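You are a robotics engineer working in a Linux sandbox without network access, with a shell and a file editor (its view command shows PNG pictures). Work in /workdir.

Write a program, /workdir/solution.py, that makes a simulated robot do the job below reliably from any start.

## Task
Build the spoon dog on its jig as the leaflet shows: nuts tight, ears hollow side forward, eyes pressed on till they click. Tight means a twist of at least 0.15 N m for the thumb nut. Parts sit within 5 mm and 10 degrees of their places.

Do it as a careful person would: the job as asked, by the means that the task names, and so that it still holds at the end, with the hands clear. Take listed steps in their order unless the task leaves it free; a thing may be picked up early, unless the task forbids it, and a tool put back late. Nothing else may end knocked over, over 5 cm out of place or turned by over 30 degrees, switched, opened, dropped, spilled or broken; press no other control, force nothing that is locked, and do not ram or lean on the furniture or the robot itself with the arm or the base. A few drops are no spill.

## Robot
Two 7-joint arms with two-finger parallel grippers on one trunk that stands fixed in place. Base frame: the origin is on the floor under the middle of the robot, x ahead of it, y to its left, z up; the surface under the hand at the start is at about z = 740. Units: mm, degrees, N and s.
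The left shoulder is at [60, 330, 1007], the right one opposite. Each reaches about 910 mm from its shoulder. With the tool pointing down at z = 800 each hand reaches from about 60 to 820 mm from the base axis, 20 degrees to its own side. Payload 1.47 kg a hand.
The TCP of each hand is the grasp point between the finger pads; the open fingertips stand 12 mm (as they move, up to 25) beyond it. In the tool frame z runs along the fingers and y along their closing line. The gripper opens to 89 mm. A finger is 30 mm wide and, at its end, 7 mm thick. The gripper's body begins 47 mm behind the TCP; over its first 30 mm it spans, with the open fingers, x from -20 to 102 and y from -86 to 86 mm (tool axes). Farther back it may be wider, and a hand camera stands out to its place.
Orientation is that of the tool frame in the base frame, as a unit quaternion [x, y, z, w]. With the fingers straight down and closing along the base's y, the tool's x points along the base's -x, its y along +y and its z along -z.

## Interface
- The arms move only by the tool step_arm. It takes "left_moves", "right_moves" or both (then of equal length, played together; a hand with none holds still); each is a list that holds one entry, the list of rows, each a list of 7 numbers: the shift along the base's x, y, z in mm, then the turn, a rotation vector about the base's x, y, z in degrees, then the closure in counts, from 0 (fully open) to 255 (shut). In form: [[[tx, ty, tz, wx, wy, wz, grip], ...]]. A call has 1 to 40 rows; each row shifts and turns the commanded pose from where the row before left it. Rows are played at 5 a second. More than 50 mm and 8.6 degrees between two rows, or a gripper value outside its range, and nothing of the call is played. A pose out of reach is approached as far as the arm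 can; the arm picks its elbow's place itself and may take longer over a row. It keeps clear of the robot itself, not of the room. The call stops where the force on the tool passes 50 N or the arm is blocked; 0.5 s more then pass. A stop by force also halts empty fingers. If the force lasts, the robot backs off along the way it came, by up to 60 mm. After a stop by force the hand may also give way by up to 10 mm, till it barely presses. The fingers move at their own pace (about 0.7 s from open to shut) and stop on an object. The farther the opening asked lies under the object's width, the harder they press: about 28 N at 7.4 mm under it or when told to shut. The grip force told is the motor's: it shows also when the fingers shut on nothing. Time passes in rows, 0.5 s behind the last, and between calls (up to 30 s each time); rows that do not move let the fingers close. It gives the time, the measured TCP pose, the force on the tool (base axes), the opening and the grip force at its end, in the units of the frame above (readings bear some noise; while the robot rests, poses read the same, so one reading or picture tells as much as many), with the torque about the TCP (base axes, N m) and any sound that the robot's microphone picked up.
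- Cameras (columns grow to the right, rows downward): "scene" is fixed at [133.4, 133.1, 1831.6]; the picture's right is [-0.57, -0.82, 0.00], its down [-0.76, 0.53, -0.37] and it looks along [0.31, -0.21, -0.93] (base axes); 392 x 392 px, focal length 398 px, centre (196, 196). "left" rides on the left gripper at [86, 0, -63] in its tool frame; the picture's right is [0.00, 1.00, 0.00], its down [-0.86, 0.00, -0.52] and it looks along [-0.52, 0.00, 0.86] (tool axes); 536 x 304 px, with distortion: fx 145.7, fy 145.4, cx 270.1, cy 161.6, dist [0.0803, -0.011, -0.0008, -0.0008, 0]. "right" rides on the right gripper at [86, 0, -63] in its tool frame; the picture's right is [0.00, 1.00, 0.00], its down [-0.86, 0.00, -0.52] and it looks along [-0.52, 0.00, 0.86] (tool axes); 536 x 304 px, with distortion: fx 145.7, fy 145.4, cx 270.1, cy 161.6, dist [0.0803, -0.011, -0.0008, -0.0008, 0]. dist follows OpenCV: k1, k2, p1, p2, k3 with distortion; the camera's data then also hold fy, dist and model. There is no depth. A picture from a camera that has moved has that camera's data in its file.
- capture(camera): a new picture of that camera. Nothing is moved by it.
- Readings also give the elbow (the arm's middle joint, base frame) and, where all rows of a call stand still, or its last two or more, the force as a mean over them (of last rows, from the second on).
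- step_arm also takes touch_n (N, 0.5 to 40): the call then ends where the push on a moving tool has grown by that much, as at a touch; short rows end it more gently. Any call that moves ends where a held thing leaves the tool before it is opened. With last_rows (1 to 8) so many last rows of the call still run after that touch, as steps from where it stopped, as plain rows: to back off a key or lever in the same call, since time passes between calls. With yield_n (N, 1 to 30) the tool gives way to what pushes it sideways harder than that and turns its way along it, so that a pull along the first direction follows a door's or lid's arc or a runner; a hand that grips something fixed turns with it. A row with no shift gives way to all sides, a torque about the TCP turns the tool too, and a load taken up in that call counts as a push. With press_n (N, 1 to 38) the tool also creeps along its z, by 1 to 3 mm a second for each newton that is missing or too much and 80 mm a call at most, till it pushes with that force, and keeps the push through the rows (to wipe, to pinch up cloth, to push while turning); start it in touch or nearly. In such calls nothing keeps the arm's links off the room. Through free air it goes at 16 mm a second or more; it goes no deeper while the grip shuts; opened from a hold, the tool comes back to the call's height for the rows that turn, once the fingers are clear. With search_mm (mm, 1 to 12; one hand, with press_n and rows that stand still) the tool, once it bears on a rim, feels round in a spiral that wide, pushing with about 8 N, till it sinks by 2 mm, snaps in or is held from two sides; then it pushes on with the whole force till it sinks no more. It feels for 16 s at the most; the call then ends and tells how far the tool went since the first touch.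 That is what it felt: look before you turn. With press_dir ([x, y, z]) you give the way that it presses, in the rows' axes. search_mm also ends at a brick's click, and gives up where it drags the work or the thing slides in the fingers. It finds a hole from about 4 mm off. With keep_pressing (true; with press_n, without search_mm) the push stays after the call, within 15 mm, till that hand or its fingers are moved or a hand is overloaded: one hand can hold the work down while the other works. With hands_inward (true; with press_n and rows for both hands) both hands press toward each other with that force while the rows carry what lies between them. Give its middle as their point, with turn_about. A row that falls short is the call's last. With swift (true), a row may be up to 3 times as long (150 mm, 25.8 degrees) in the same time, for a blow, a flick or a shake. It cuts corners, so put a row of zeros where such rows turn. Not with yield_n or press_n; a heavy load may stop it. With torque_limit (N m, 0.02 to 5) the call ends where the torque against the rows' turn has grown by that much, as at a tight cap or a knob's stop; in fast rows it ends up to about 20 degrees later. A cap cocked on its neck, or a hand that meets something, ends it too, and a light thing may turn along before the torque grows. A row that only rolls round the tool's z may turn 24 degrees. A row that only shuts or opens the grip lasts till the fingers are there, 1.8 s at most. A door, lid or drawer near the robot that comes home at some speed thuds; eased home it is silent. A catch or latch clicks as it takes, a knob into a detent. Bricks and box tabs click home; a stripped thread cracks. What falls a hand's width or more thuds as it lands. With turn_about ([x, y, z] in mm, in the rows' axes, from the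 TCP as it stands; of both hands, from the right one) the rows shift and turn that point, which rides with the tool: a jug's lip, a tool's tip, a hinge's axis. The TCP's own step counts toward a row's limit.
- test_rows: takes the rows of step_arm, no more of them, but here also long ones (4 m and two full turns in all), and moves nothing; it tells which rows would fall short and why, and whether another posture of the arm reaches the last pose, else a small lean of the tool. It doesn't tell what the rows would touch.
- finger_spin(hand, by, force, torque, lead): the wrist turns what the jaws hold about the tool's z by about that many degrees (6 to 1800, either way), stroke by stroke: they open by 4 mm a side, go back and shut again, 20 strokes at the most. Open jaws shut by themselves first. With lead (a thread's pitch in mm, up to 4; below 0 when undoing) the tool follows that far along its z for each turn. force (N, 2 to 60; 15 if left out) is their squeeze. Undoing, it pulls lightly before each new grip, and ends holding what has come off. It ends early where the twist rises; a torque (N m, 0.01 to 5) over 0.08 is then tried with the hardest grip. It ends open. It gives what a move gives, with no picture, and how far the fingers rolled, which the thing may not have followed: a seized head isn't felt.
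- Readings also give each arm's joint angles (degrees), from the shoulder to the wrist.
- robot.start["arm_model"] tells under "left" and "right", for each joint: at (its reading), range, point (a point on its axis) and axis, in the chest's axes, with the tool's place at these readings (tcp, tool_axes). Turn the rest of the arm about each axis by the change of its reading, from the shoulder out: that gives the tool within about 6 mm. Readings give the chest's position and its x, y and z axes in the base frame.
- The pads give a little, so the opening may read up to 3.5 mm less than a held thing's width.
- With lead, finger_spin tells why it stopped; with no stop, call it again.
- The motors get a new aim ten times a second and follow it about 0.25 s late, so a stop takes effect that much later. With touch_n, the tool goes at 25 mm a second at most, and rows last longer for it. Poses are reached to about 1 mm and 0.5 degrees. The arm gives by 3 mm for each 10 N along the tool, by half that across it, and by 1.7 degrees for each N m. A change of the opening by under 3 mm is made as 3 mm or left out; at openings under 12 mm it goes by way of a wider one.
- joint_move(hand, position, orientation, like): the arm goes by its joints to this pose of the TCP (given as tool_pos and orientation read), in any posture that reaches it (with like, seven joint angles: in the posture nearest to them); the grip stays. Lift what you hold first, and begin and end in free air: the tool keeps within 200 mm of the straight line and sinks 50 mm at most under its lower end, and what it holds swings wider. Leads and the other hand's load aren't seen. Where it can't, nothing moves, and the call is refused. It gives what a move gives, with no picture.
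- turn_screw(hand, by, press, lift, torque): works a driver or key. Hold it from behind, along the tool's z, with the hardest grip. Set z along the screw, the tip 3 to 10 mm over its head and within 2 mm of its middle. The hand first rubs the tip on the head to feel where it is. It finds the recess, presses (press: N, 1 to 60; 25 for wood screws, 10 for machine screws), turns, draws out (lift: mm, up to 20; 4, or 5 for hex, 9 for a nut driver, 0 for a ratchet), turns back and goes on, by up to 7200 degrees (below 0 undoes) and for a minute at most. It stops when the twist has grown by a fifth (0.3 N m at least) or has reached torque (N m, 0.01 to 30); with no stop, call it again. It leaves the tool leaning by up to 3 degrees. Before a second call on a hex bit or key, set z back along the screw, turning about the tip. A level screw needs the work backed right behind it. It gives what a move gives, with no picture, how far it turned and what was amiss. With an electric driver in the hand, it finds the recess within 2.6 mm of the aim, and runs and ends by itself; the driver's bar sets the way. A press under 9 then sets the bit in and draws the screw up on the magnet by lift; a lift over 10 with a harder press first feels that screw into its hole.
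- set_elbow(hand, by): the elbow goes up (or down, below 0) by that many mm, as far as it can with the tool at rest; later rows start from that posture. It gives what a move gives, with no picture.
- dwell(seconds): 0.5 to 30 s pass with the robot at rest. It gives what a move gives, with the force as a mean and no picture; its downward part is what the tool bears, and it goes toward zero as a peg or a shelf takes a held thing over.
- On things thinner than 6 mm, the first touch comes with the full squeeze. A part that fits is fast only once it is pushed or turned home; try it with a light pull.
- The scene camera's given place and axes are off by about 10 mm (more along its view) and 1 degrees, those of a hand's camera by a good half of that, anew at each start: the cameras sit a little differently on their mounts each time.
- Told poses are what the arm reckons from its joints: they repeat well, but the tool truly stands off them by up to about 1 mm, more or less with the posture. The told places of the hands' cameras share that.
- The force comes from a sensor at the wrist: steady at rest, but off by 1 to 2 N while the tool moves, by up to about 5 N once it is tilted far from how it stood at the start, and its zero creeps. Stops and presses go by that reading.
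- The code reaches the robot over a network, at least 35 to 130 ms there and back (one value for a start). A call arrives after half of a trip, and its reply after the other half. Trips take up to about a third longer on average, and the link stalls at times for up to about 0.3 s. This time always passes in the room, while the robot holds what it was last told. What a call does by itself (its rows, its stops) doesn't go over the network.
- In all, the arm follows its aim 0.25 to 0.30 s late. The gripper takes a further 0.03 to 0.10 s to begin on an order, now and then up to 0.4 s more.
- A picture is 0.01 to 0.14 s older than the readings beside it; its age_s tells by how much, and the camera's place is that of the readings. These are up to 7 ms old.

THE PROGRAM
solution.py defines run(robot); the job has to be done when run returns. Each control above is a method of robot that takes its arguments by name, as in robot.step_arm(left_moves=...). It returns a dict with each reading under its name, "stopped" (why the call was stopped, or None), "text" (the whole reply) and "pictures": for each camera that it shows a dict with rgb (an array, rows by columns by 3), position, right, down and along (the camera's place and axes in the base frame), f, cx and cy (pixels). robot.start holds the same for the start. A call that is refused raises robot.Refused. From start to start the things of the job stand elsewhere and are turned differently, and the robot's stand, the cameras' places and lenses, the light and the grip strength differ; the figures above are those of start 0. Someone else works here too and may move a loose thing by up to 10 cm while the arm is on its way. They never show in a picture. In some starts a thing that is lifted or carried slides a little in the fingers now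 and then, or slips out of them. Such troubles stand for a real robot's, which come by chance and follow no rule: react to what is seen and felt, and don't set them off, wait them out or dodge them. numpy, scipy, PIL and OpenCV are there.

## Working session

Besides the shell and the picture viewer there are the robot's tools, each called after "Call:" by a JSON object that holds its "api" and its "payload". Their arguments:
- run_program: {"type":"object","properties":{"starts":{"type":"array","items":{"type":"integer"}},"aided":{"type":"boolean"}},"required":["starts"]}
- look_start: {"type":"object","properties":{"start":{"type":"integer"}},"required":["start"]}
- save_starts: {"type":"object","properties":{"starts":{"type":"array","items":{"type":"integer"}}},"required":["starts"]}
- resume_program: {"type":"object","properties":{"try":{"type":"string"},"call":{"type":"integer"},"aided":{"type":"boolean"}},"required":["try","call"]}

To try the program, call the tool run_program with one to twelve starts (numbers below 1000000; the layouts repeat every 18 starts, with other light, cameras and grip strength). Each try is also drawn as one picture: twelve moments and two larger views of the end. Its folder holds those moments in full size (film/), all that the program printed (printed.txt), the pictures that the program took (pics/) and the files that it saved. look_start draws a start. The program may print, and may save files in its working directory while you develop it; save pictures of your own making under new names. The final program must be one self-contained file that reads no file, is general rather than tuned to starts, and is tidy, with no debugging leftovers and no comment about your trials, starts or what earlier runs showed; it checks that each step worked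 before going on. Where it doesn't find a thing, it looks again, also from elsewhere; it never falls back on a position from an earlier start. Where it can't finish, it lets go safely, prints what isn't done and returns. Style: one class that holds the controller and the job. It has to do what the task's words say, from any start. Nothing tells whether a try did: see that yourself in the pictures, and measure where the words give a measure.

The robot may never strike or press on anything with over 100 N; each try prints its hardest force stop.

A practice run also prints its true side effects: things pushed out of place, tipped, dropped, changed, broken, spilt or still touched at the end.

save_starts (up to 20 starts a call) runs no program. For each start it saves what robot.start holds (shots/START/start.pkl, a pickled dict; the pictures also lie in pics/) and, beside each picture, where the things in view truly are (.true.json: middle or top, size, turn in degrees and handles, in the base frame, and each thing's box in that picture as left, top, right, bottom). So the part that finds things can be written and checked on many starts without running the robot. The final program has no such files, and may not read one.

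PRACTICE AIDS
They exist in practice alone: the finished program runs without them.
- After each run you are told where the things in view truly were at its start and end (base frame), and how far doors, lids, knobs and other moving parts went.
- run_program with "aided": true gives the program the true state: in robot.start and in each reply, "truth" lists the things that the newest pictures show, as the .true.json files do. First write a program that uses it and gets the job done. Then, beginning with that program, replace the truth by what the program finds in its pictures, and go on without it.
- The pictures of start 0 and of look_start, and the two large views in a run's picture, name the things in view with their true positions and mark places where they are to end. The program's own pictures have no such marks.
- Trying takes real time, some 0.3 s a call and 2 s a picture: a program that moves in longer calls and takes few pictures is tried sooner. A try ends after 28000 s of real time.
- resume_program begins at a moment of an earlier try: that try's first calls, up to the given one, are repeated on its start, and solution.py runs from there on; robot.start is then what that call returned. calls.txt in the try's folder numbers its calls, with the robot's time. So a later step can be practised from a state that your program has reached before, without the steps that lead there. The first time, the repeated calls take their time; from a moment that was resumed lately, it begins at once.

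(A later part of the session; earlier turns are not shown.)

```bash
cd /workdir && ls && wc -l src/*.py
```

```text
__pycache__
bak
build.py
ck.py
cl
dev.py
dog.py
ed.py
harness.py
kin.py
lg
lib.py
mock.py
pics
py
rs
runs
shots
solution.py
src
start0
stat.py
tmp
    78 src/a_head.py
   103 src/b_mesh.py
   177 src/c_hand.py
   211 src/d_models.py
   296 src/e_fit.py
   408 src/f_find.py
   129 src/g_grasp.py
   411 src/h_robot.py
   200 src/i_plan.py
   421 src/j_job.py
  2434 total
```

```bash
cd /workdir && cat src/a_head.py src/h_robot.py
```

```text
"""Builds the spoon dog on its jig with both arms.

Parts are found and measured by fitting the edges of their models to the hand cameras' pictures.
Lengths are in mm and poses are 4 x 4 matrices. The dog's axes, which all part models share, have
x toward the tail, y to the dog's right and z up.
"""
import contextlib
import functools
import itertools
from types import SimpleNamespace

import cv2
import numpy as np
from scipy.ndimage import gaussian_filter, map_coordinates, maximum_filter
from scipy.spatial import ConvexHull, cKDTree
from scipy.spatial.transform import Rotation, Slerp

HANDS = ("left", "right")
X, Y, Z = np.eye(3)
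Record = type("Record", (SimpleNamespace,), {"__eq__": object.__eq__, "__ne__": object.__ne__, "__hash__": object.__hash__})


# ---------------------------------------------------------------- poses

def pose(rotation=np.eye(3), place=(0, 0, 0)):
    result = np.eye(4)
    result[:3, :3], result[:3, 3] = rotation, place
    return result


def shift(*place):
    return pose(place=np.ravel(place))


def turn(axis, degrees):
    return pose(Rotation.from_rotvec(np.radians(degrees) * unit(axis)).as_matrix())


def twist(step):
    """The pose of a shift and a rotation vector (radians)."""
    return pose(Rotation.from_rotvec(step[3:]).as_matrix(), step[:3])


def untwist(T):
    return np.concatenate([T[:3, 3], Rotation.from_matrix(T[:3, :3]).as_rotvec()])


def inv(T):
    return np.linalg.inv(T)


def apply(T, points):
    """Points under one pose, or under each of a stack of poses."""
    if T.ndim == 2:
        return points @ T[:3, :3].T + T[:3, 3]
    return points @ T[:, :3, :3].transpose(0, 2, 1) + T[:, None, :3, 3]


def norm(vectors):
    return np.linalg.norm(vectors, axis=-1)


def unit(vectors):
    vectors = np.asarray(vectors, float)
    return vectors / (norm(vectors)[..., None] + 1e-12)


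def angle(a, b):
    return np.degrees(np.arccos(np.clip((unit(a) * unit(b)).sum(-1), -1, 1)))


def turned(T):
    """How far a pose turns, in degrees."""
    return np.degrees(norm(untwist(T)[3:]))


def heading(T):
    return np.degrees(np.arctan2(T[1, 0], T[0, 0]))


# ---------------------------------------------------------------- the controller and the job

class Trouble(Exception):
    """A step didn't go as planned."""


class Lost(Trouble):
    """A thing isn't where it was thought to be."""

    def __init__(self, thing, message):
        super().__init__(message)
        self.thing = thing


def facing(place, yaw=0.0, lean=0.0):
    """A tool pose with the fingers down, leaning that far away from the camera's side."""
    return shift(place) @ turn(Z, yaw) @ turn(Y, 180 - lean)


SLANTS = ((-0.7, 0.5, 1), (-0.2, -0.8, 1), (0.3, 0.3, 1))  # three sides from which to look at a thing


def other(hand):
    return HANDS[hand == "left"]


class SpoonDog:
    def __init__(self, robot):
        self.robot = robot
        self.readings = dict(robot.start)
        self.arms = {hand: make_arm(robot.start["arm_model"][hand], robot.start["chest position"]) for hand in HANDS}
        self.mounts = {hand: MOUNT.copy() for hand in HANDS}
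        self.grip = {hand: 0.0 for hand in HANDS}
        self.held = {hand: None for hand in HANDS}
        self.things = []
        self.steps = leaflet_steps()
        self.jig = None
        self.sounds = []
        self.doubted = []
        self.shunned = []
        self.unexplored = TALLEST_PART

    # ------------------------------------------------------------ readings and single calls

    def tool(self, hand):
        rotation = Rotation.from_quat(self.readings[hand + "_orientation"]).as_matrix()
        return pose(rotation, self.readings[hand + "_tool_pos"])

    def joints(self, hand):
        return np.array(self.readings[hand + "_joint angles"], float)

    def gap(self, hand):
        return float(self.readings[hand + "_finger_gap"])

    def call(self, control, **arguments):
        try:
            reply = getattr(self.robot, control)(**arguments)
        except self.robot.Refused as refusal:
            raise Trouble(f"{control} was refused: {refusal}") from refusal
        if "left_tool_pos" in reply or "right_tool_pos" in reply:
            self.readings.update(reply)
            for hand, thing in self.held.items():
                if thing:
                    thing.pose = self.tool(hand) @ thing.in_hand
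        if reply.get("heard"):
            self.sounds.append(str(reply["heard"]))
            self.note("heard", reply["heard"])
        return reply

    def play(self, hand, rows, **options):
        """Plays rows with one hand and tells why they were stopped, if they were."""
        for first in range(0, len(rows), 40):
            stopped = self.call("step_arm", **{hand + "_moves": [rows[first:first + 40]]}, **options)["stopped"]
            for holder, thing in self.held.items():
                if thing and ("left the tool" in (stopped or "") or self.gap(holder) < thing.gap - max(0.8, 0.3 * thing.gap)):
                    self.held[holder] = None
                    raise Lost(thing, f"the {thing.name} slipped out of the fingers")
            if stopped:
                return stopped
        return None

    def still(self, hand, count=1):
        return [[0.0] * 6 + [self.grip[hand]]] * count

    def line(self, hand, *tools, stride=25.0, rest=1):
        """Moves the tool straight through the poses."""
        for way in (tools, tools[-1:]):
            stopped = self.play(hand, rows_along([self.tool(hand), *way], self.grip[hand], stride) + self.still(hand, rest))
            miss = inv(tools[-1]) @ self.tool(hand)
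            if stopped or norm(miss[:3, 3]) > 25 or turned(miss) > 8:
                break
            if norm(miss[:3, 3]) < 2 + stride / 6 and turned(miss) < 3:
                return
        raise Trouble(f"the {hand} hand didn't get where it was sent: {stopped or 'it fell short'}")

    def set_gap(self, hand, gap):
        if self.grip[hand] != counts(gap):
            self.grip[hand] = counts(gap)
            self.play(hand, self.still(hand))

    def picture(self, hand):
        shot = self.call("capture", camera=hand)["pictures"][hand]
        picture = make_picture(shot, hand, round(self.gap(hand), 1), self.mounts)
        if self.held[hand]:
            picture.load = apply(self.held[hand].in_hand, self.held[hand].mesh.faces)
        return picture

    def feel(self, hand, target, force, stride=2.0, **options):
        """Moves the tool slowly to a pose and tells whether it met something on the way."""
        rows = rows_along([self.tool(hand), target], self.grip[hand], stride) + self.still(hand)
        return bool(self.play(hand, rows, touch_n=force, **options))

    # ------------------------------------------------------------ keeping clear

    def above_floor(self, tools, points):
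        """For each tool pose, how far points that ride with the tool stay from the floor and the wall."""
        heights = tools[:, 2, :3] @ points.T + tools[:, 2, 3:]
        least = heights.min(1) - TABLE - self.unexplored
        if self.jig:
            wall = self.jig.pose[0, 3] + TABLE_TOP[0][1]
            least = np.minimum(least, wall - (tools[:, 0, :3] @ points.T + tools[:, 0, 3:]).max(1))
        rows, columns = np.nonzero((heights < TABLE + 40) & (least > 0)[:, None])
        low = (tools[rows, :3, :3] @ points[columns, :, None])[..., 0] + tools[rows, :3, 3]
        np.minimum.at(least, rows, low[:, 2] - floor_under(low, self.things))
        return least

    def obstacles(self, hand, skip=None, with_other=True):
        """Points on all that a hand has to keep clear of."""
        points = [apply(thing.pose, thing.points) for thing in self.things + self.doubted
                  if thing not in (skip, self.held[hand])]
        if with_other:
            points.append(apply(self.tool(other(hand)), hand_points(round(self.gap(other(hand))))))
        return np.concatenate(points + [TRUNK])

    def room(self, tools, gap, points):
        """For each tool pose, how far the hand stays from the floor, which it may graze, and from the points."""
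        clear = self.above_floor(tools, hand_points(round(gap))) + 1.0
        free = clear > 0
        clear[free] = np.minimum(clear[free], hand_clearance(tools[free], gap, points))
        return clear

    def load_room(self, hand, tools, points):
        """For each tool pose, how far what the hand holds stays from the floor and from the points."""
        if not self.held[hand]:
            return np.full(len(tools), np.inf)
        load = apply(self.held[hand].in_hand, thinned(self.held[hand].points, 4.0))
        nearest = cKDTree(points).query(apply(tools, load), distance_upper_bound=30)[0].min(1)
        return np.minimum(nearest, self.above_floor(tools, load))

    def tool_room(self, hand, tools):
        """For each tool pose, how far the hand as it is, and what it holds, stay from all else."""
        points = self.obstacles(hand)
        near = cKDTree(tools[:, :3, 3]).query(points, distance_upper_bound=300)[0]
        points = np.concatenate([points[near < 60], thinned(points[(near >= 60) & (near < 300)], 6.0), TRUNK[:1]])
        return np.minimum(self.room(tools, self.gap(hand), points), self.load_room(hand, tools, points))

    def arm_room(self, hand, joints, points):
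        """For each posture, how far the arm's links stay from the table and the points."""
        middles, radii = link_balls(self.arms[hand], joints)
        distance = np.minimum(cKDTree(points).query(middles, distance_upper_bound=130)[0], middles[..., 2] - TABLE)
        return (distance - radii).min(1)

    def between_arms(self, hand, joints, their_joints):
        """For postures of both arms, how far the links of one stay from the links of the other."""
        middles, radii = link_balls(self.arms[hand], joints)
        theirs = link_balls(self.arms[other(hand)], their_joints)[0]
        return (norm(middles[:, :, None] - theirs[:, None]) - radii - radii[:, None]).min((1, 2))

    def path_room(self, hand, joints):
        """How far the arm, the hand and what it holds stay from all else along a path of postures."""
        tools, theirs = forward(self.arms[hand], joints)[0], self.joints(other(hand))[None]
        links = np.minimum(self.arm_room(hand, joints, thinned(self.obstacles(hand), 10.0)),
                           self.between_arms(hand, joints, theirs))
        middles, radii = link_balls(self.arms[other(hand)], theirs)
        to_hand = hand_distance(apply(inv(tools), middles[0]).reshape(-1, 3), self.gap(hand)).reshape(len(tools), -1)
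        return np.minimum(self.tool_room(hand, tools), np.minimum(links, (to_hand - radii).min(1)) + 12)

    def posture_cost(self, hand, tools, points):
        """How awkward each tool pose is for the arm; infinite out of reach or with a link at the points."""
        if not len(tools):
            return np.zeros(0), np.zeros((0, 7))
        joints, awkward = inverse(self.arms[hand], tools)
        return np.where(self.arm_room(hand, joints, points) > 0, awkward, np.inf), joints

    # ------------------------------------------------------------ longer moves

    def lifted(self, hand, joints, height):
        """A posture with the tool about that much higher, drawn in toward the shoulder."""
        if not height:
            return joints
        arm = self.arms[hand]
        tool = forward(arm, joints[None])[0]
        inward = (arm.point[0] - tool[0, :3, 3]) * [1, 1, 0]
        tool[0, :3, 3] += height * (Z + unit(inward) * np.clip((norm(inward) - 450) / 300, 0, 0.7))
        result = inverse(arm, tool, joints, 10)[0][0]
        result[6] = joints[6]
        return result

    def route(self, hand, goal):
        """A clear path of postures to the goal; over anything that may stand on the table if it leads far."""
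        arm, start, best = self.arms[hand], self.joints(hand), (-np.inf, None)
        ends = forward(arm, np.array([start, goal]))[0]
        lowest = [apply(T, self.riding_points(hand))[:, 2].min() for T in ends]
        rises = [(0, 0), (0, 50), (50, 50), (50, 120), (120, 50), (120, 120), (200, 200), (280, 280)]
        if norm((ends[0] - ends[1])[:2, 3]) > 130:
            rises.insert(0, np.maximum(0, TABLE + TALLEST_PART + 20 - np.array(lowest)))
        for back, (first, last) in itertools.product((0, 70), rises):
            out, before = (inverse(arm, (T @ shift(0, 0, -back))[None], joints, 8)[0][0] if back else joints
                           for T, joints in zip(ends, (start, goal)))
            stops = [start, out, self.lifted(hand, out, first), self.lifted(hand, before, last), before, goal]
            steps = [int((np.abs(b - a) * [3, 3, 2, 2, 1.3, 1.3, 0.8]).max() / 3) + 1 for a, b in zip(stops, stops[1:])]
            path = np.vstack([np.linspace(a, b, count + 1) for a, b, count in zip(stops, stops[1:], steps)])
            clear = self.path_room(hand, path)
            along = np.concatenate([[0], np.cumsum(norm(np.diff(forward(arm, path)[0][:, :3, 3], axis=0)))])
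            wanted = np.minimum(20, np.minimum(clear[0] + 0.15 * along, clear[-1] + 0.15 * (along[-1] - along)))
            spare = (clear - wanted).min()
            if spare > -1.5:
                return path
            if spare > best[0] and clear.min() > min(4, clear[0] - 1, clear[-1] - 1):
                best = (spare, path)
        if best[1] is None:
            raise Trouble(f"no clear way for the {hand} hand")
        return best[1]

    def riding_points(self, hand):
        """Points on a hand and on what it holds, in the tool's axes."""
        points, thing = hand_points(round(self.gap(hand))), self.held[hand]
        return np.concatenate([points, apply(thing.in_hand, thing.points)]) if thing else points

    def travel(self, hand, target, rest=1):
        """Takes the tool to a pose by a clear way."""
        arm = self.arms[hand]
        goal, awkward = inverse(arm, target[None])
        if not np.isfinite(awkward[0]):
            raise Trouble(f"out of the {hand} hand's reach")
        tools = forward(arm, self.route(hand, goal[0]))[0]
        off_start, off_end = self.tool(hand)[:3, 3] - tools[0, :3, 3], target[:3, 3] - tools[-1, :3, 3]
        tools[:, :3, 3] += np.linspace(off_start, off_end, len(tools))
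        self.line(hand, *tools[1:-1], target, stride=30.0 if self.held[hand] else 42.0, rest=rest)

    def park(self, hand):
        """Takes a hand out of the other's way."""
        if np.abs(self.joints(hand) - REST_POSTURE)[:6].max() > 25:
            joints = np.append(REST_POSTURE[:6], self.joints(hand)[6].clip(-120, 120))
            self.travel(hand, forward(self.arms[hand], joints[None])[0][0], 0)

    # ------------------------------------------------------------ looking about

    def look_at(self, hand, target, wish, distance, yaw=None, margin=20.0):
        """A picture of a point, from about that far and as nearly from the wished direction as can be."""
        tools = [facing((0, 0, 0), around, lean) @ turn(Z, roll) for around in range(0, 360, 20)
                 for lean, roll in ((0, 0), (-20, 0), (20, 0), (-40, 0), (40, 0), (-60, 0), (25, 90), (25, -90))]
        sights = [(turn(X, tilt)[:3, 2] * distance * farther, tilt, farther)
                  for tilt in (0, 14, 28) for farther in (1.0, 1.25, 1.6, 2.2)]
        tools = np.array([T @ shift(-apply(MOUNT, sight)) for T in tools for sight, _, _ in sights])
        tools[:, :3, 3] += target
        cost = np.tile([(tilt / 30) ** 2 + 4 * (farther - 1) for _, tilt, farther in sights], len(tools) // len(sights))
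        cost += (angle((tools @ MOUNT)[:, :3, 3] - target, wish) / 15) ** 2
        if yaw is not None:
            cost += (angle(tools[:, :3, 0] * [1, 1, 0], facing((0, 0, 0), yaw)[:3, 0]) / 40) ** 2
        points = thinned(self.obstacles(hand, with_other=False), 8.0)
        for group in np.array_split(np.argsort(cost), 12):
            group = group[self.tool_room(hand, tools[group]) >= margin]
            awkward, joints = self.posture_cost(hand, tools[group], points)
            total = cost[group] + awkward + (np.abs(joints - self.joints(hand)) * [1, 1, 1, 1, 1, 1, 0.6]).max(1) / 60
            if np.isfinite(total).any():
                self.travel(hand, tools[group[total.argmin()]], 2)
                return self.picture(hand)
        raise Trouble(f"the {hand} hand can't look at {np.round(target)}")

    def find_the_jig(self):
        """Finds the jig and the leaflet from high above, and the cameras' rough places on the hands."""
        pictures = []
        for spots in ([(370, 40, -10), (440, 170, 10), (380, 320, 35)], [(520, 150, 60), (300, 100, 0)]):
            for hand, side in zip(HANDS, (1, -1)):
                self.park(other(hand))
                for x, y, yaw in spots:
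                    self.travel(hand, facing((x, side * y + 50, 1070), side * yaw))
                    pictures.append(self.picture(hand))
                self.mounts[hand] = mount_by_fingers([picture for picture in pictures if picture.hand == hand])
            found = find_jig(pictures)
            if found is not None:
                self.jig = make_thing(JIG, found)
                self.things += [self.jig, make_thing(LEAFLET, find_leaflet(pictures, self.jig))]
                return pictures
        raise Trouble("the jig isn't to be seen")

    def calibrate_cameras(self, pictures):
        """Looks at the jig from several sides with each hand and fits the cameras' poses."""
        for hand, side in zip(HANDS[::-1], (-1, 1)):
            self.park(other(hand))
            for wish, yaw, gap in (((-0.5, 0.6, 1), 50, OPEN), ((-0.7, -0.5, 1), 110, 50), ((0.1, -0.1, 1), 190, 20),
                                   ((0, 0.5, 1), 270, OPEN)):
                self.set_gap(hand, gap)
                pictures.append(self.look_at(hand, middle_of(self.jig) - 40 * Z, np.multiply(wish, [1, side, 1]), 235,
                                             side * yaw, 25.0))
        poses = []
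        for hand in HANDS:
            own = [picture for picture in pictures if picture.hand == hand]
            jig = make_thing(JIG, self.jig.pose)
            fit(own[-4:], jig, np.array([6, 6, 4, 0.3, 0.3, 1.5]))
            score = calibrate(own, jig, np.array([4, 4, 1.5, 0.1, 0.1, 1]))
            self.note("calibration", hand, score, untwist(inv(MOUNT) @ self.mounts[hand]) * [1, 1, 1, 57.3, 57.3, 57.3], jig.pose[:3, 3], heading(jig.pose))
            if score < 0.3:
                raise Trouble(f"the {hand} camera's pictures don't fit the jig")
            poses.append(jig.pose)
        self.jig.pose = poses[0] @ twist(untwist(inv(poses[0]) @ poses[1]) / 2)

    def survey(self, spots, distance=260, wish=Z - 0.15 * X):
        """Pictures of the table from above each of the spots."""
        pictures = []
        for hand in sorted(HANDS, key=lambda hand: -np.abs(self.joints(hand) - REST_POSTURE)[:6].max()):
            shoulders = np.array([self.arms[each].point[0] for each in (hand, other(hand))])
            for spot in spots:
                if norm(shoulders - spot).argmin() == 0:
                    self.park(other(hand))
                    try:
                        pictures.append(self.look_at(hand, spot, wish, distance))
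                    except Trouble as trouble:
                        self.note("survey", trouble)
        return pictures

    def table_spots(self):
        offsets = [(-150, 380), (30, 380), (200, 360), (0, 190), (-160, 190), (-160, 0), (-160, -190), (0, -190),
                   (190, -270), (190, -400), (20, -380), (-150, -380)]
        return [self.jig.pose[:3, 3] + (x, y - 13, -12) for x, y in offsets]

    def find(self, kind):
        return next((thing for thing in self.things if thing.kind is kind), None)

    def missing(self):
        """The kinds of the parts that the job needs and whose places aren't known."""
        kinds = [step.kind for step in self.steps]
        for thing in self.things:
            if thing.kind in kinds:
                kinds.remove(thing.kind)
        return kinds

    def forget_absent(self, pictures):
        """Drops the loose things that the pictures should show and don't."""
        for thing in list(self.things):
            close = [picture for picture in nearest_pictures(pictures, thing, 4)
                     if norm(camera(picture)[:3, 3] - middle_of(thing)) < 400]
            if thing.kind not in (JIG, LEAFLET) and not thing.placed and thing not in self.held.values() and len(close) > 1:
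                others = [each for each in self.things if each is not thing]
                seen = make_thing(thing.kind, thing.pose)
                score = fit(close, seen, np.array([1.5, 1.5, 0.5, 0.2, 0.2, 1.0]), others)
                if score < 0.6 * thing.score and seen.marks > 12:
                    self.note("absent", thing.name, score, thing.score)
                    self.things.remove(thing)

    def take_stock(self, pictures, least):
        """Finds in the pictures the boards and parts whose places aren't known. Returns the doubtful finds."""
        self.forget_absent(pictures)
        for kind in (SPOON_BOARD, FITTINGS_BOARD):
            if not self.find(kind):
                boards = [thing for thing in self.things if thing.slab]
                self.things += filter(None, [find_board(pictures, kind, self.jig, boards)])
        for board, kind, rest in RESTS:
            if kind in self.missing() and self.find(board):
                thing = make_thing(kind, self.find(board).pose @ rest)
                if all(norm(middle_of(thing) - middle_of(each)) > 15 for each in self.things if each.kind is kind):
                    thing.score = fit(nearest_pictures(pictures, thing, 4), thing, np.array([1, 1, 0.5, 1, 1, 1]), self.things)
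                    self.things += [thing] * (thing.score > 0.33)
        (x0, x1), (y0, y1) = TABLE_TOP
        doubtful = []
        for black, height in ((False, TALLEST_PART + 4), (True, 35)):
            kinds = [kind for kind in self.missing() if (kind.colour == BLACK) == black]
            if kinds:
                corner = self.jig.pose[:3, 3] * [1, 1, 0] + TABLE * Z
                found, others = find_parts(pictures, self.jig, self.things, kinds, corner + (x0 - 8, y0 - 8, -2),
                                           corner + (x1, y1 + 8, height), least)
                self.things += found
                doubtful += others
                self.note("found", [(thing.name, round(thing.score, 2), middle_of(thing).round()) for thing in found])
        return [thing for thing in doubtful if thing.kind in self.missing()]

    def views_of(self, thing, distance=130):
        return [picture for wish in SLANTS for picture in self.survey([middle_of(thing)], distance, wish)]

    def look_closely(self, thing):
        """Takes a thing's pose anew from close by, whichever way up it lies."""
        pictures = self.views_of(thing)
        if pictures:
            seen = reconsidered(pictures, self.jig, thing, [each for each in self.things if each is not thing])
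            self.note("closely", thing.name, thing.score, seen.score, middle_of(seen), "up", seen.pose[2, :3], "moved", apart(thing.kind, thing.pose, seen.pose))
            thing.pose, thing.score = seen.pose, seen.score

    def search(self, kinds, pictures=(), near=None):
        """Looks for what is missing till these kinds are found: near a place if one is given, then all over the
        table, then closer."""
        pictures, doubtful = list(pictures), []
        for stage in range(near is None, 4):
            if stage == 0:
                corners = ((-70, -70), (60, -60), (60, 60), (-70, 70))
                pictures += self.survey([near * [1, 1, 0] + (x, y, TABLE) for x, y in corners], 230)
            elif stage == 1:
                self.unexplored = TALLEST_PART
                pictures += self.survey(self.table_spots())
            else:
                for wish in SLANTS:
                    pictures += self.survey([middle_of(thing) for thing in doubtful[:3]], 130, wish)
            doubtful = self.take_stock(pictures, 0.4 if stage < 3 else 0.27)
            self.unexplored = 0.0
            if not set(kinds) & set(self.missing()):
                return

    def note(self, *words):
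        pass
```

```bash
cd /workdir && cat src/j_job.py
```

```text
    # ------------------------------------------------------------ taking and leaving things

    def side_views(self, hand, base, away):
        """Two tool poses beside the given one that show what is before the fingers from different sides."""
        offsets = np.array(list(itertools.product((-50, -25, 0), (-45, -25, 0, 25, 45), (0, 25, 55))), float)
        moves = offsets @ np.array([base[:3, 0], base[:3, 1], away])
        tools = np.array([shift(move * share) @ base for move in moves for share in (0.25, 0.5, 0.75, 1)] + [base])
        clear = self.tool_room(hand, tools)
        joints, awkward = inverse(self.arms[hand], np.concatenate([tools[3::4], [base]]))
        fine = (clear[:-1].reshape(-1, 4).min(1) > min(12, clear[-1] - 2)) & np.isfinite(awkward[:-1])
        fine &= np.abs(joints[:-1] - joints[-1]).max(1) < 60
        if not fine.any():
            raise Trouble(f"the {hand} hand has no room to look")
        return [tools[3::4][np.where(fine, offsets @ [-0.6, side, -0.4], -np.inf).argmax()] for side in (1, -1)]

    def come_up_to(self, hand, target, away, short):
        """Brings the tool to that many mm short of a pose, by way of places that show it from different sides.
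        Returns the pictures from these places."""
        near, base = shift(away * short) @ target, shift(away * (short + 25)) @ target
        first, second = self.side_views(hand, base, away)
        self.travel(hand, first, 2)
        pictures = [self.picture(hand)]
        for way in ((base, second), (base, near)):
            self.line(hand, *way, stride=20.0, rest=2)
            pictures.append(self.picture(hand))
        return pictures

    def locate(self, pictures, thing, T):
        """The pose, near the given one, that a loose or held thing has in close pictures."""
        seen = make_thing(thing.kind, T)
        level = stands(seen) and not self.holder(thing)
        doubt = np.array([2.5, 2.5, 1.5, *((0.4, 0.4, 2.5) if level else (3, 3, 4))])
        if len(thing.likes) > 1 and not level:
            doubt[3:] = 8
        others = [each for each in self.things if each is not thing]
        if self.holder(thing):
            fingers = make_kind("fingers", finger_mesh(self.gap(self.holder(thing))), 9.0)
            others.append(make_thing(fingers, self.tool(self.holder(thing))))
        score = fit(pictures, seen, doubt, others, rounds=4)
        self.note("locate", thing.name, score, "was", thing.score, untwist(inv(T) @ seen.pose) * [1, 1, 1, 57.3, 57.3, 57.3])
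        if score < min(0.33, 0.6 * thing.score):
            raise Lost(thing, f"the {thing.name} isn't where it was")
        if len(thing.likes) > 1:
            return shift(middle_of(seen)) @ pose(Rotation.align_vectors(seen.pose[:3, 2], T[:3, 2])[0].as_matrix() @ T[:3, :3]) @ shift(-thing.middle)
        return seen.pose

    def take(self, thing, way, T):
        """Closes a hand on a thing that has about that pose."""
        hand, giver, tip = way.hand, self.holder(thing), finger_tip(way.width)
        self.set_gap(hand, opening(way.width))
        points = apply(inv(way.tool), thing.points)
        depth = tip - points[(np.abs(points[:, 0]) < 20) & (np.abs(points[:, 1]) < way.width / 2 + 12), 2].min()
        short = min(depth, 40) + 10
        T = self.locate(self.come_up_to(hand, T @ way.tool, -(T @ way.tool)[:3, 2], short), thing, T)
        target = over_floor(T @ way.tool, way.width, self.things) if way.low else T @ way.tool
        if not giver:
            thing.pose = T
            if self.room(target[None], opening(way.width), around(self.obstacles(hand, thing), target[:3, 3]))[0] < -0.7:
                raise Trouble(f"no room for the fingers at the {thing.name}")
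        self.line(hand, target @ shift(0, 0, 5 - short), stride=5.0)
        met = self.feel(hand, target @ shift(0, 0, 2.5), 3.0, 1.5) if way.low else self.feel(hand, target, 5.0, 4.0)
        off = (inv(target) @ self.tool(hand))[:3, 3]
        self.note("at grasp", thing.name, off, met)
        if off[2] < -2.5:
            self.line(hand, self.tool(hand) @ shift(0, 0, -short))
            raise Lost(thing, f"the fingers met something at the {thing.name}")
        self.set_gap(hand, 0.0)
        self.note("closed", self.gap(hand), "for", way.width, self.readings[hand + "_ft_force"])
        if not way.width - 4.5 < self.gap(hand) < way.width + 2.5:
            self.let_go(hand, short, way.width)
            raise Lost(thing, f"the fingers didn't close on the {thing.name}")
        in_hand = inv(self.tool(hand)) @ T
        thing.in_hand = shift(0, -apply(in_hand, way.centre)[1], 0) @ in_hand
        width = thing.width if giver else None
        thing.width, thing.centre, thing.gap, thing.misses = way.width, way.centre, self.gap(hand), 0
        self.held[hand], thing.pose = thing, self.tool(hand) @ thing.in_hand
        if giver:
            self.let_go(giver, 50, width)

    def let_go(self, hand, distance, width):
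        """Opens the fingers and draws them back."""
        self.held[hand] = None
        self.set_gap(hand, opening(width))
        backs = [self.tool(hand) @ shift(0, 0, -length) for length in (distance, distance / 2, 12)]
        reached = np.isfinite(inverse(self.arms[hand], np.array(backs), self.joints(hand))[1])
        self.line(hand, backs[reached.argmax() if reached.any() else -1], stride=8.0)

    def lift(self, hand):
        """Raises what a hand has just taken, slantwise if something is over it."""
        ways = [Z] + [unit(turn(Z, yaw)[:3, 0] + rise * Z) for rise in (1.2, 0.4) for yaw in range(0, 360, 45)]
        lengths = np.array([13, 18, 24, 30, 37, 45])
        tools = np.array([shift(way * length) @ self.tool(hand) for way in ways for length in lengths])
        clear = self.tool_room(hand, tools).reshape(len(ways), -1)
        best = 0 if clear[0].min() > 2 else clear.clip(None, 8).min(1).argmax()
        self.line(hand, shift(ways[best] * 45) @ self.tool(hand), stride=6.0)

    def measure_hold(self, hand, pictures):
        """Fits the pose that a thing has in the hand to that hand's pictures; returns how far it was off."""
        thing = self.held[hand]
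        own = [Record(**{**vars(picture), "told": np.eye(4), "load": picture.load[:0]}) for picture in pictures]
        fits, centre = [], apply(thing.in_hand, thing.centre)
        ray = unit((centre - self.mounts[hand][:3, 3]) * [1, 0, 1])
        for doubt, axes in (([0.6, 0.4, 0.03, 1.2, 1.5, 1.2], np.column_stack([np.cross(Y, ray), Y, ray])),
                            ([1, 0.6, 3, 2.5, 7, 4], np.eye(3))):
            seen = make_thing(thing.kind, thing.in_hand)
            seen.score = fit(own, seen, np.array(doubt), axes=pose(axes, centre), rounds=4)
            fits.append(seen)
        seen = fits[int(fits[1].score > 1.15 * fits[0].score + 0.02)]
        self.note("in hand", thing.name, [round(each.score, 2) for each in fits], seen.marks,
                  apply(seen.pose, thing.centre) - apply(thing.in_hand, thing.centre), untwist(seen.pose @ inv(thing.in_hand))[3:] * 57.3)
        change = apart(thing.kind, seen.pose, thing.in_hand)
        thing.in_hand = seen.pose
        thing.pose = self.tool(hand) @ thing.in_hand
        return change

    def set_aside(self, hand, goal):
        """Sets what a hand holds down on the table."""
        thing = self.held[hand]
        self.travel(hand, shift(0, 0, 25) @ goal @ inv(thing.in_hand), 2)
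        self.measure_hold(hand, [self.picture(hand)])
        target = goal @ inv(thing.in_hand)
        self.line(hand, shift(0, 0, 6) @ target, stride=6.0)
        self.feel(hand, shift(0, 0, -4) @ target, 3.0, 1.5)
        self.note("set down", thing.name, (inv(goal) @ thing.pose)[:3, 3])
        self.let_go(hand, 40, thing.width)
        if not (stands(thing) and thing.pose[2, 2] > 0):
            self.look_closely(thing)

    def carry_out(self, way):
        """Does the next move of a plan: takes its thing, sets it down or passes it on."""
        hand, thing = way.hand, way.thing
        self.note("way", thing.name, hand, way.then, way.cost, "width", way.width, "tip", apply(way.tool, finger_tip(way.width) * Z),
                  "z", way.tool[:3, 2], "leans", [round(angle((T @ way.tool)[:3, 2], -Z)) for T in way.poses])
        self.park(other(hand))
        if not self.held[hand]:
            self.take(thing, way, way.poses[0])
            self.lift(hand)
        elif way.then == "set down":
            self.set_aside(hand, way.poses[-1])
        else:
            self.travel(hand, way.meeting @ inv(thing.in_hand), 2)
            self.measure_hold(hand, [self.picture(hand)])
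            self.take(thing, way.taker, thing.pose)

    # ------------------------------------------------------------ mounting

    def align(self, pictures, support):
        """Fits the pose that a support has for the hand that took the pictures, and carries the dog along."""
        before, turns = support.pose, [1.0, 1.0, 3.0]
        if support.kind is not SKULL:
            support.pose = pose(self.jig.pose[:3, :3], middle_of(support)) @ shift(-support.middle)
            turns = [0.03, 0.03, 0.1]
        score = fit(pictures, support, np.array([1.8, 1.8, 1.2, *turns]),
                    [each for each in self.things if each not in self.held.values()], rounds=4)
        change = shift(middle_of(support) - apply(before, support.middle))
        self.note("align", support.name, score, support.marks, untwist(inv(before) @ support.pose) * [1, 1, 1, 57.3, 57.3, 57.3])
        if score < 0.22:
            support.pose = before
            raise Trouble(f"the {support.name} isn't as it should be")
        for thing in self.things:
            if thing is not support and support.kind is not SKULL and (thing.placed or thing is self.jig):
                thing.pose = change @ thing.pose

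    def press(self, hand, force, rows=9):
        """Pushes down with that force, aslant by as much as the arm gives outward under it."""
        outward = unit((self.tool(hand)[:3, 3] - self.arms[hand].point[0]) * [1, 1, 0])
        self.play(hand, self.still(hand, rows), press_n=force, press_dir=unit(-Z - 0.26 * outward).tolist())

    def off_seat(self, hand, goal):
        return self.held[hand].pose[:3, 3] - goal[:3, 3]

    def peck(self, hand, step, goal, spot):
        """Lowers the held part over a spot near its seat till it touches or is well in. Tells where it then is."""
        off = self.off_seat(hand, goal)
        rise = max(step.entry + 3.5 - off[2], 4.0 * (off[2] < step.entry + 1.5))
        moves = [(0, 0, rise / 2), (0, 0, rise / 2), (*(spot - off[:2]), 0), (0, 0, 0)]
        self.play(hand, [[*move, 0, 0, 0, self.grip[hand]] for move in moves])
        self.feel(hand, shift(0, 0, step.inside - 4.5 - self.off_seat(hand, goal)[2]) @ self.tool(hand), 3.0, 1.0)
        self.note("  peck", spot, self.off_seat(hand, goal))
        return self.off_seat(hand, goal)

    def find_way_in(self, hand, step, goal):
        """Pecks about over a seat till the held part goes in. A shallow seat is told by the height of its rim."""
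        inside, tries = step.inside, []
        if step.finish != "rest":
            aside, sink = {"click": (4.0, 2.5), "screw": (5.0, 1.5)}[step.finish]
            inside = self.peck(hand, step, goal, np.array([0.0, aside]))[2] - sink
        for _ in range(18):
            tries.append(self.peck(hand, step, goal, likeliest_hole(np.array(tries), step.play)))
            if tries[-1][2] < inside:
                self.note("  in after", len(tries), step.name, tries[-1])
                return True
        return False

    def lower(self, hand, step, goal):
        """Lowers a part that has gone in onto its seat, working it free where it catches. Tells if it got there."""
        for force in (3, 4, 6, 8, 4, 6, 8):
            before = self.off_seat(hand, goal)[2]
            met = self.feel(hand, shift(0, 0, -before - 3.5) @ self.tool(hand), force, 2.0 if before > 8 else 1.0)
            short = self.off_seat(hand, goal)[2]
            self.note("  down", self.off_seat(hand, goal), met, self.readings[hand + "_ft_force"])
            if not met or short < 1.5 or short < 2.8 and before - short < 0.4:
                break
            if force == 8:
                self.play(hand, self.still(hand, 3), press_n=7, search_mm=2, press_dir=[0, 0, -1])
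                self.note("  search", self.off_seat(hand, goal))
                self.press(hand, 1, 6)
        return abs(self.off_seat(hand, goal)[2]) < 2.8

    def insert(self, hand, step, goal):
        """Puts the held part on its seat, or as far as it goes by hand, from just over it."""
        target = goal @ inv(self.held[hand].in_hand)
        self.line(hand, shift(0, 0, step.entry + 4) @ target, stride=2.5)
        if not (self.find_way_in(hand, step, goal) and (step.finish != "rest" or self.lower(hand, step, goal))):
            short = self.off_seat(hand, goal)[2]
            self.line(hand, shift(0, 0, step.entry + 10 - short) @ self.tool(hand), stride=5.0)
            raise Trouble(f"the {step.name} stays {short:.1f} mm off its seat")

    def tighten(self, hand):
        """Spins a nut down its stud and tells whether it got tight."""
        for _ in range(5):
            reply = self.call("finger_spin", hand=hand, by=1800, force=20, torque=NUT_TORQUE, lead=PITCH)
            self.grip[hand] = counts(self.gap(hand))
            self.note("spin", reply.get("fingers rolled"), self.tool(hand)[:3, 3])
            if "torque asked for" in (reply["stopped"] or ""):
                return True
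        return False

    def press_till_click(self, hand, forces):
        start = self.tool(hand)[2, 3]
        for force in forces:
            if not self.clicked() and start - self.tool(hand)[2, 3] < 3:
                self.press(hand, force)
                self.note("press", force, self.tool(hand)[2, 3] - start, self.readings[hand + "_ft_force"])
        self.press(hand, 5, 12)
        self.note("eased", self.tool(hand)[2, 3] - start, self.readings[hand + "_ft_force"])

    def press_from_above(self, eye):
        """Presses an eye that sits on its pin home with the shut fingers' tips."""
        top = middle_of(eye) + (eye.middle[2] + finger_tip(0)) * Z
        tools, choices = np.array([facing(top, yaw) for yaw in range(0, 360, 15)]), []
        for hand in HANDS:
            points = self.obstacles(hand, eye, with_other=False)
            awkward = self.posture_cost(hand, shift(0, 0, 25) @ tools, thinned(points, 12.0))[0]
            awkward -= self.room(tools, 0, around(points, top)).clip(None, 3)
            choices.append((awkward.min(), hand, tools[awkward.argmin()]))
        _, hand, target = min(choices, key=lambda choice: choice[0])
        self.park(other(hand))
        self.set_gap(hand, 0.0)
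        self.travel(hand, shift(0, 0, 25) @ target)
        self.line(hand, shift(0, 0, 8) @ target, stride=5.0)
        if self.feel(hand, shift(0, 0, -3) @ target, 3.0, 1.0):
            self.note("tips", self.tool(hand)[:3, 3] - target[:3, 3])
            self.press_till_click(hand, (15, 24, 31, 38))
        self.line(hand, shift(0, 0, 30) @ target, stride=6.0)
        self.set_gap(hand, 20.0)

    def clicked(self):
        """Whether an eye was heard to click on, and not to pop off since."""
        heard = " ".join(self.sounds)
        return max(heard.rfind("snap"), heard.rfind("click")) > heard.rfind("pop")

    def mount(self, step, way):
        """Puts the part that a hand holds in its place, lets go and checks the result."""
        hand, thing, support = way.hand, way.thing, self.find(step.support)
        self.park(other(hand))
        like = inv(support.pose @ step.seat) @ way.poses[-1]
        pictures = self.come_up_to(hand, way.poses[-1] @ inv(thing.in_hand), Z, step.entry + 9)
        self.measure_hold(hand, pictures)
        self.align(pictures, support)
        self.sounds, goal = [], support.pose @ step.seat @ like
        if len(thing.likes) > 1:
            goal = goal @ turn(Z, heading(inv(goal) @ thing.pose) * goal[2, 2])
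        self.insert(hand, step, goal)
        if step.finish == "click":
            self.press_till_click(hand, (12, 18, 23, 28))
        self.held[hand], thing.placed, step.thing = None, True, thing
        step.fast = self.tighten(hand) if step.finish == "screw" else step.finish == "rest" or self.clicked()
        thing.pose = support.pose @ step.seat
        self.let_go(hand, 35, thing.width)
        base, pictures = self.tool(hand), []
        for view in self.side_views(hand, base, Z):
            self.line(hand, base, view, rest=2)
            pictures.append(self.picture(hand))
        self.check(step, pictures)

    def shown_in_place(self, step, pictures):
        """How well the pictures bear out that a step's part is on its seat."""
        seen, others = make_thing(step.kind, step.thing.pose), [each for each in self.things if each is not step.thing]
        pivot = shift(seen.pose[:3, 3] + Z * (POST_TOP + 10) * (step.seat[2, 3] < 0))
        score = fit(pictures, seen, np.array([1.0, 1.0, 2.0, 2.5, 2.5, 2.5]), others, pivot, rounds=4)
        self.note("inspect", step.name, score, seen.marks, middle_of(seen) - middle_of(step.thing), untwist(inv(step.thing.pose) @ seen.pose)[3:] * 57.3)
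        return score

    def check(self, step, pictures):
        """Makes sure that a step's part is in its place and fast. One that isn't to be seen there is looked for;
        if it is nowhere else, it is taken to be hidden in its place."""
        thing = step.thing
        if self.shown_in_place(step, pictures) < 0.42 and self.shown_in_place(step, self.views_of(thing)) < 0.42:
            self.things.remove(thing)
            self.doubted.append(thing)
            try:
                self.recover(thing)
            finally:
                self.doubted.remove(thing)
                if thing.kind in self.missing():
                    self.things.append(thing)
            if thing not in self.things:
                step.thing = None
                raise Trouble(f"the {step.name} has come off")
            print(f"The {step.name} can't be made out in its place.")
        if step.finish == "click" and not step.fast:
            self.press_from_above(thing)
            step.fast = self.clicked()
        if not step.fast:
            raise Trouble(f"the {step.name} isn't fast")

    # ------------------------------------------------------------ the job

    def way_aside(self, thing):
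        for rests in (usual_rests(thing), thing.rests):
            ways = list(itertools.islice(self.ways_aside(thing, rests), 3))
            if ways:
                return min(ways, key=lambda way: way.cost)
        raise Trouble(f"no way to set the {thing.name} aside")

    def way_to_clear(self, step):
        """The next move in setting aside what a hand holds to no purpose, or what lies where the dog is to stand."""
        things = [thing for thing in self.held.values() if thing and thing.kind is not step.kind]
        if not any(self.held.values()) and step in self.steps[:5]:
            things = [thing for thing in self.loose(NUT) + self.loose(EYE) if on_slab(middle_of(thing), self.jig, -4)]
        for thing in things:
            with contextlib.suppress(Trouble):
                return self.way_aside(thing)
        return None

    def loose(self, kind):
        return [thing for thing in self.things if thing.kind is kind and not thing.placed]

    def recover(self, thing):
        """Looks for a thing that has gone from its place, and closely at all that turns up."""
        known = list(self.things)
        self.search([thing.kind], near=middle_of(thing))
        for found in [each for each in self.things if each not in known and each.grips]:
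            self.look_closely(found)

    def next_way(self, step):
        """The next move toward a step's end."""
        if not self.loose(step.kind):
            self.recover(make_thing(step.kind, self.jig.pose))
        things = [thing for thing in self.loose(step.kind) if self.holder(thing)] or self.loose(step.kind)
        if not things:
            raise Trouble(f"no {step.kind.name} is to be seen")
        return self.way_to_clear(step) or self.plan(sorted(things, key=lambda thing: -thing.pose[2, 2]), step)

    def do(self, step):
        """Does one step of the leaflet, with new tries after mishaps."""
        mishaps, lost = [], None
        for _ in range(60):
            way = None
            try:
                if lost:
                    thing, lost = lost, None
                    self.recover(thing)
                if step.thing:
                    return self.check(step, [])
                way = self.next_way(step)
                if way.then == "mount" and self.holder(way.thing):
                    return self.mount(step, way)
                self.carry_out(way)
            except Trouble as trouble:
                self.note("TROUBLE", trouble)
                mishaps.append(str(trouble))
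                if isinstance(trouble, Lost) and not self.holder(trouble.thing):
                    lost = trouble.thing
                    self.things.remove(lost)
                elif way:
                    way.thing.misses += bool(self.holder(way.thing))
                if way and ("slipped" not in mishaps[-1] or mishaps.count(mishaps[-1]) > 1):
                    self.shunned.append(way)
                if len(mishaps) > 16 or not way and mishaps.count(mishaps[-1]) > 2:
                    break
        raise Trouble(f"the {step.name} can't be mounted: {mishaps[-1] if mishaps else 'too many moves'}")

    def prepare(self):
        pictures = self.find_the_jig()
        self.calibrate_cameras(pictures)
        self.search(self.missing(), pictures[6:])

    def last_look(self):
        """Checks once more the parts that no nut holds, and mounts again those that have come off."""
        for kinds in ((TAIL,), (EYE, EAR)):
            steps = [step for step in self.steps if step.kind in kinds]
            pictures = self.views_of(steps[0].thing, 150)
            for step in steps:
                if self.shown_in_place(step, pictures) < 0.42:
                    self.do(step)

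    def withdraw(self):
        """Sets down what a hand still holds and takes both hands away from the work."""
        for hand in sorted(HANDS, key=lambda hand: not self.held[hand]):
            try:
                if self.held[hand]:
                    self.carry_out(self.way_aside(self.held[hand]))
                self.park(hand)
            except Trouble as trouble:
                print(f"The {hand} hand stays where it is: {trouble}.")

    def build(self):
        try:
            self.prepare()
            for step in self.steps:
                self.do(step)
            self.last_look()
        except Trouble as trouble:
            print(f"Stopped: {trouble}.")
        finally:
            self.withdraw()
        left = [step.name for step in self.steps if not (step.thing and step.fast)]
        print("Not done: " + ", ".join(left) + "." if left else "The spoon dog is built.")
```

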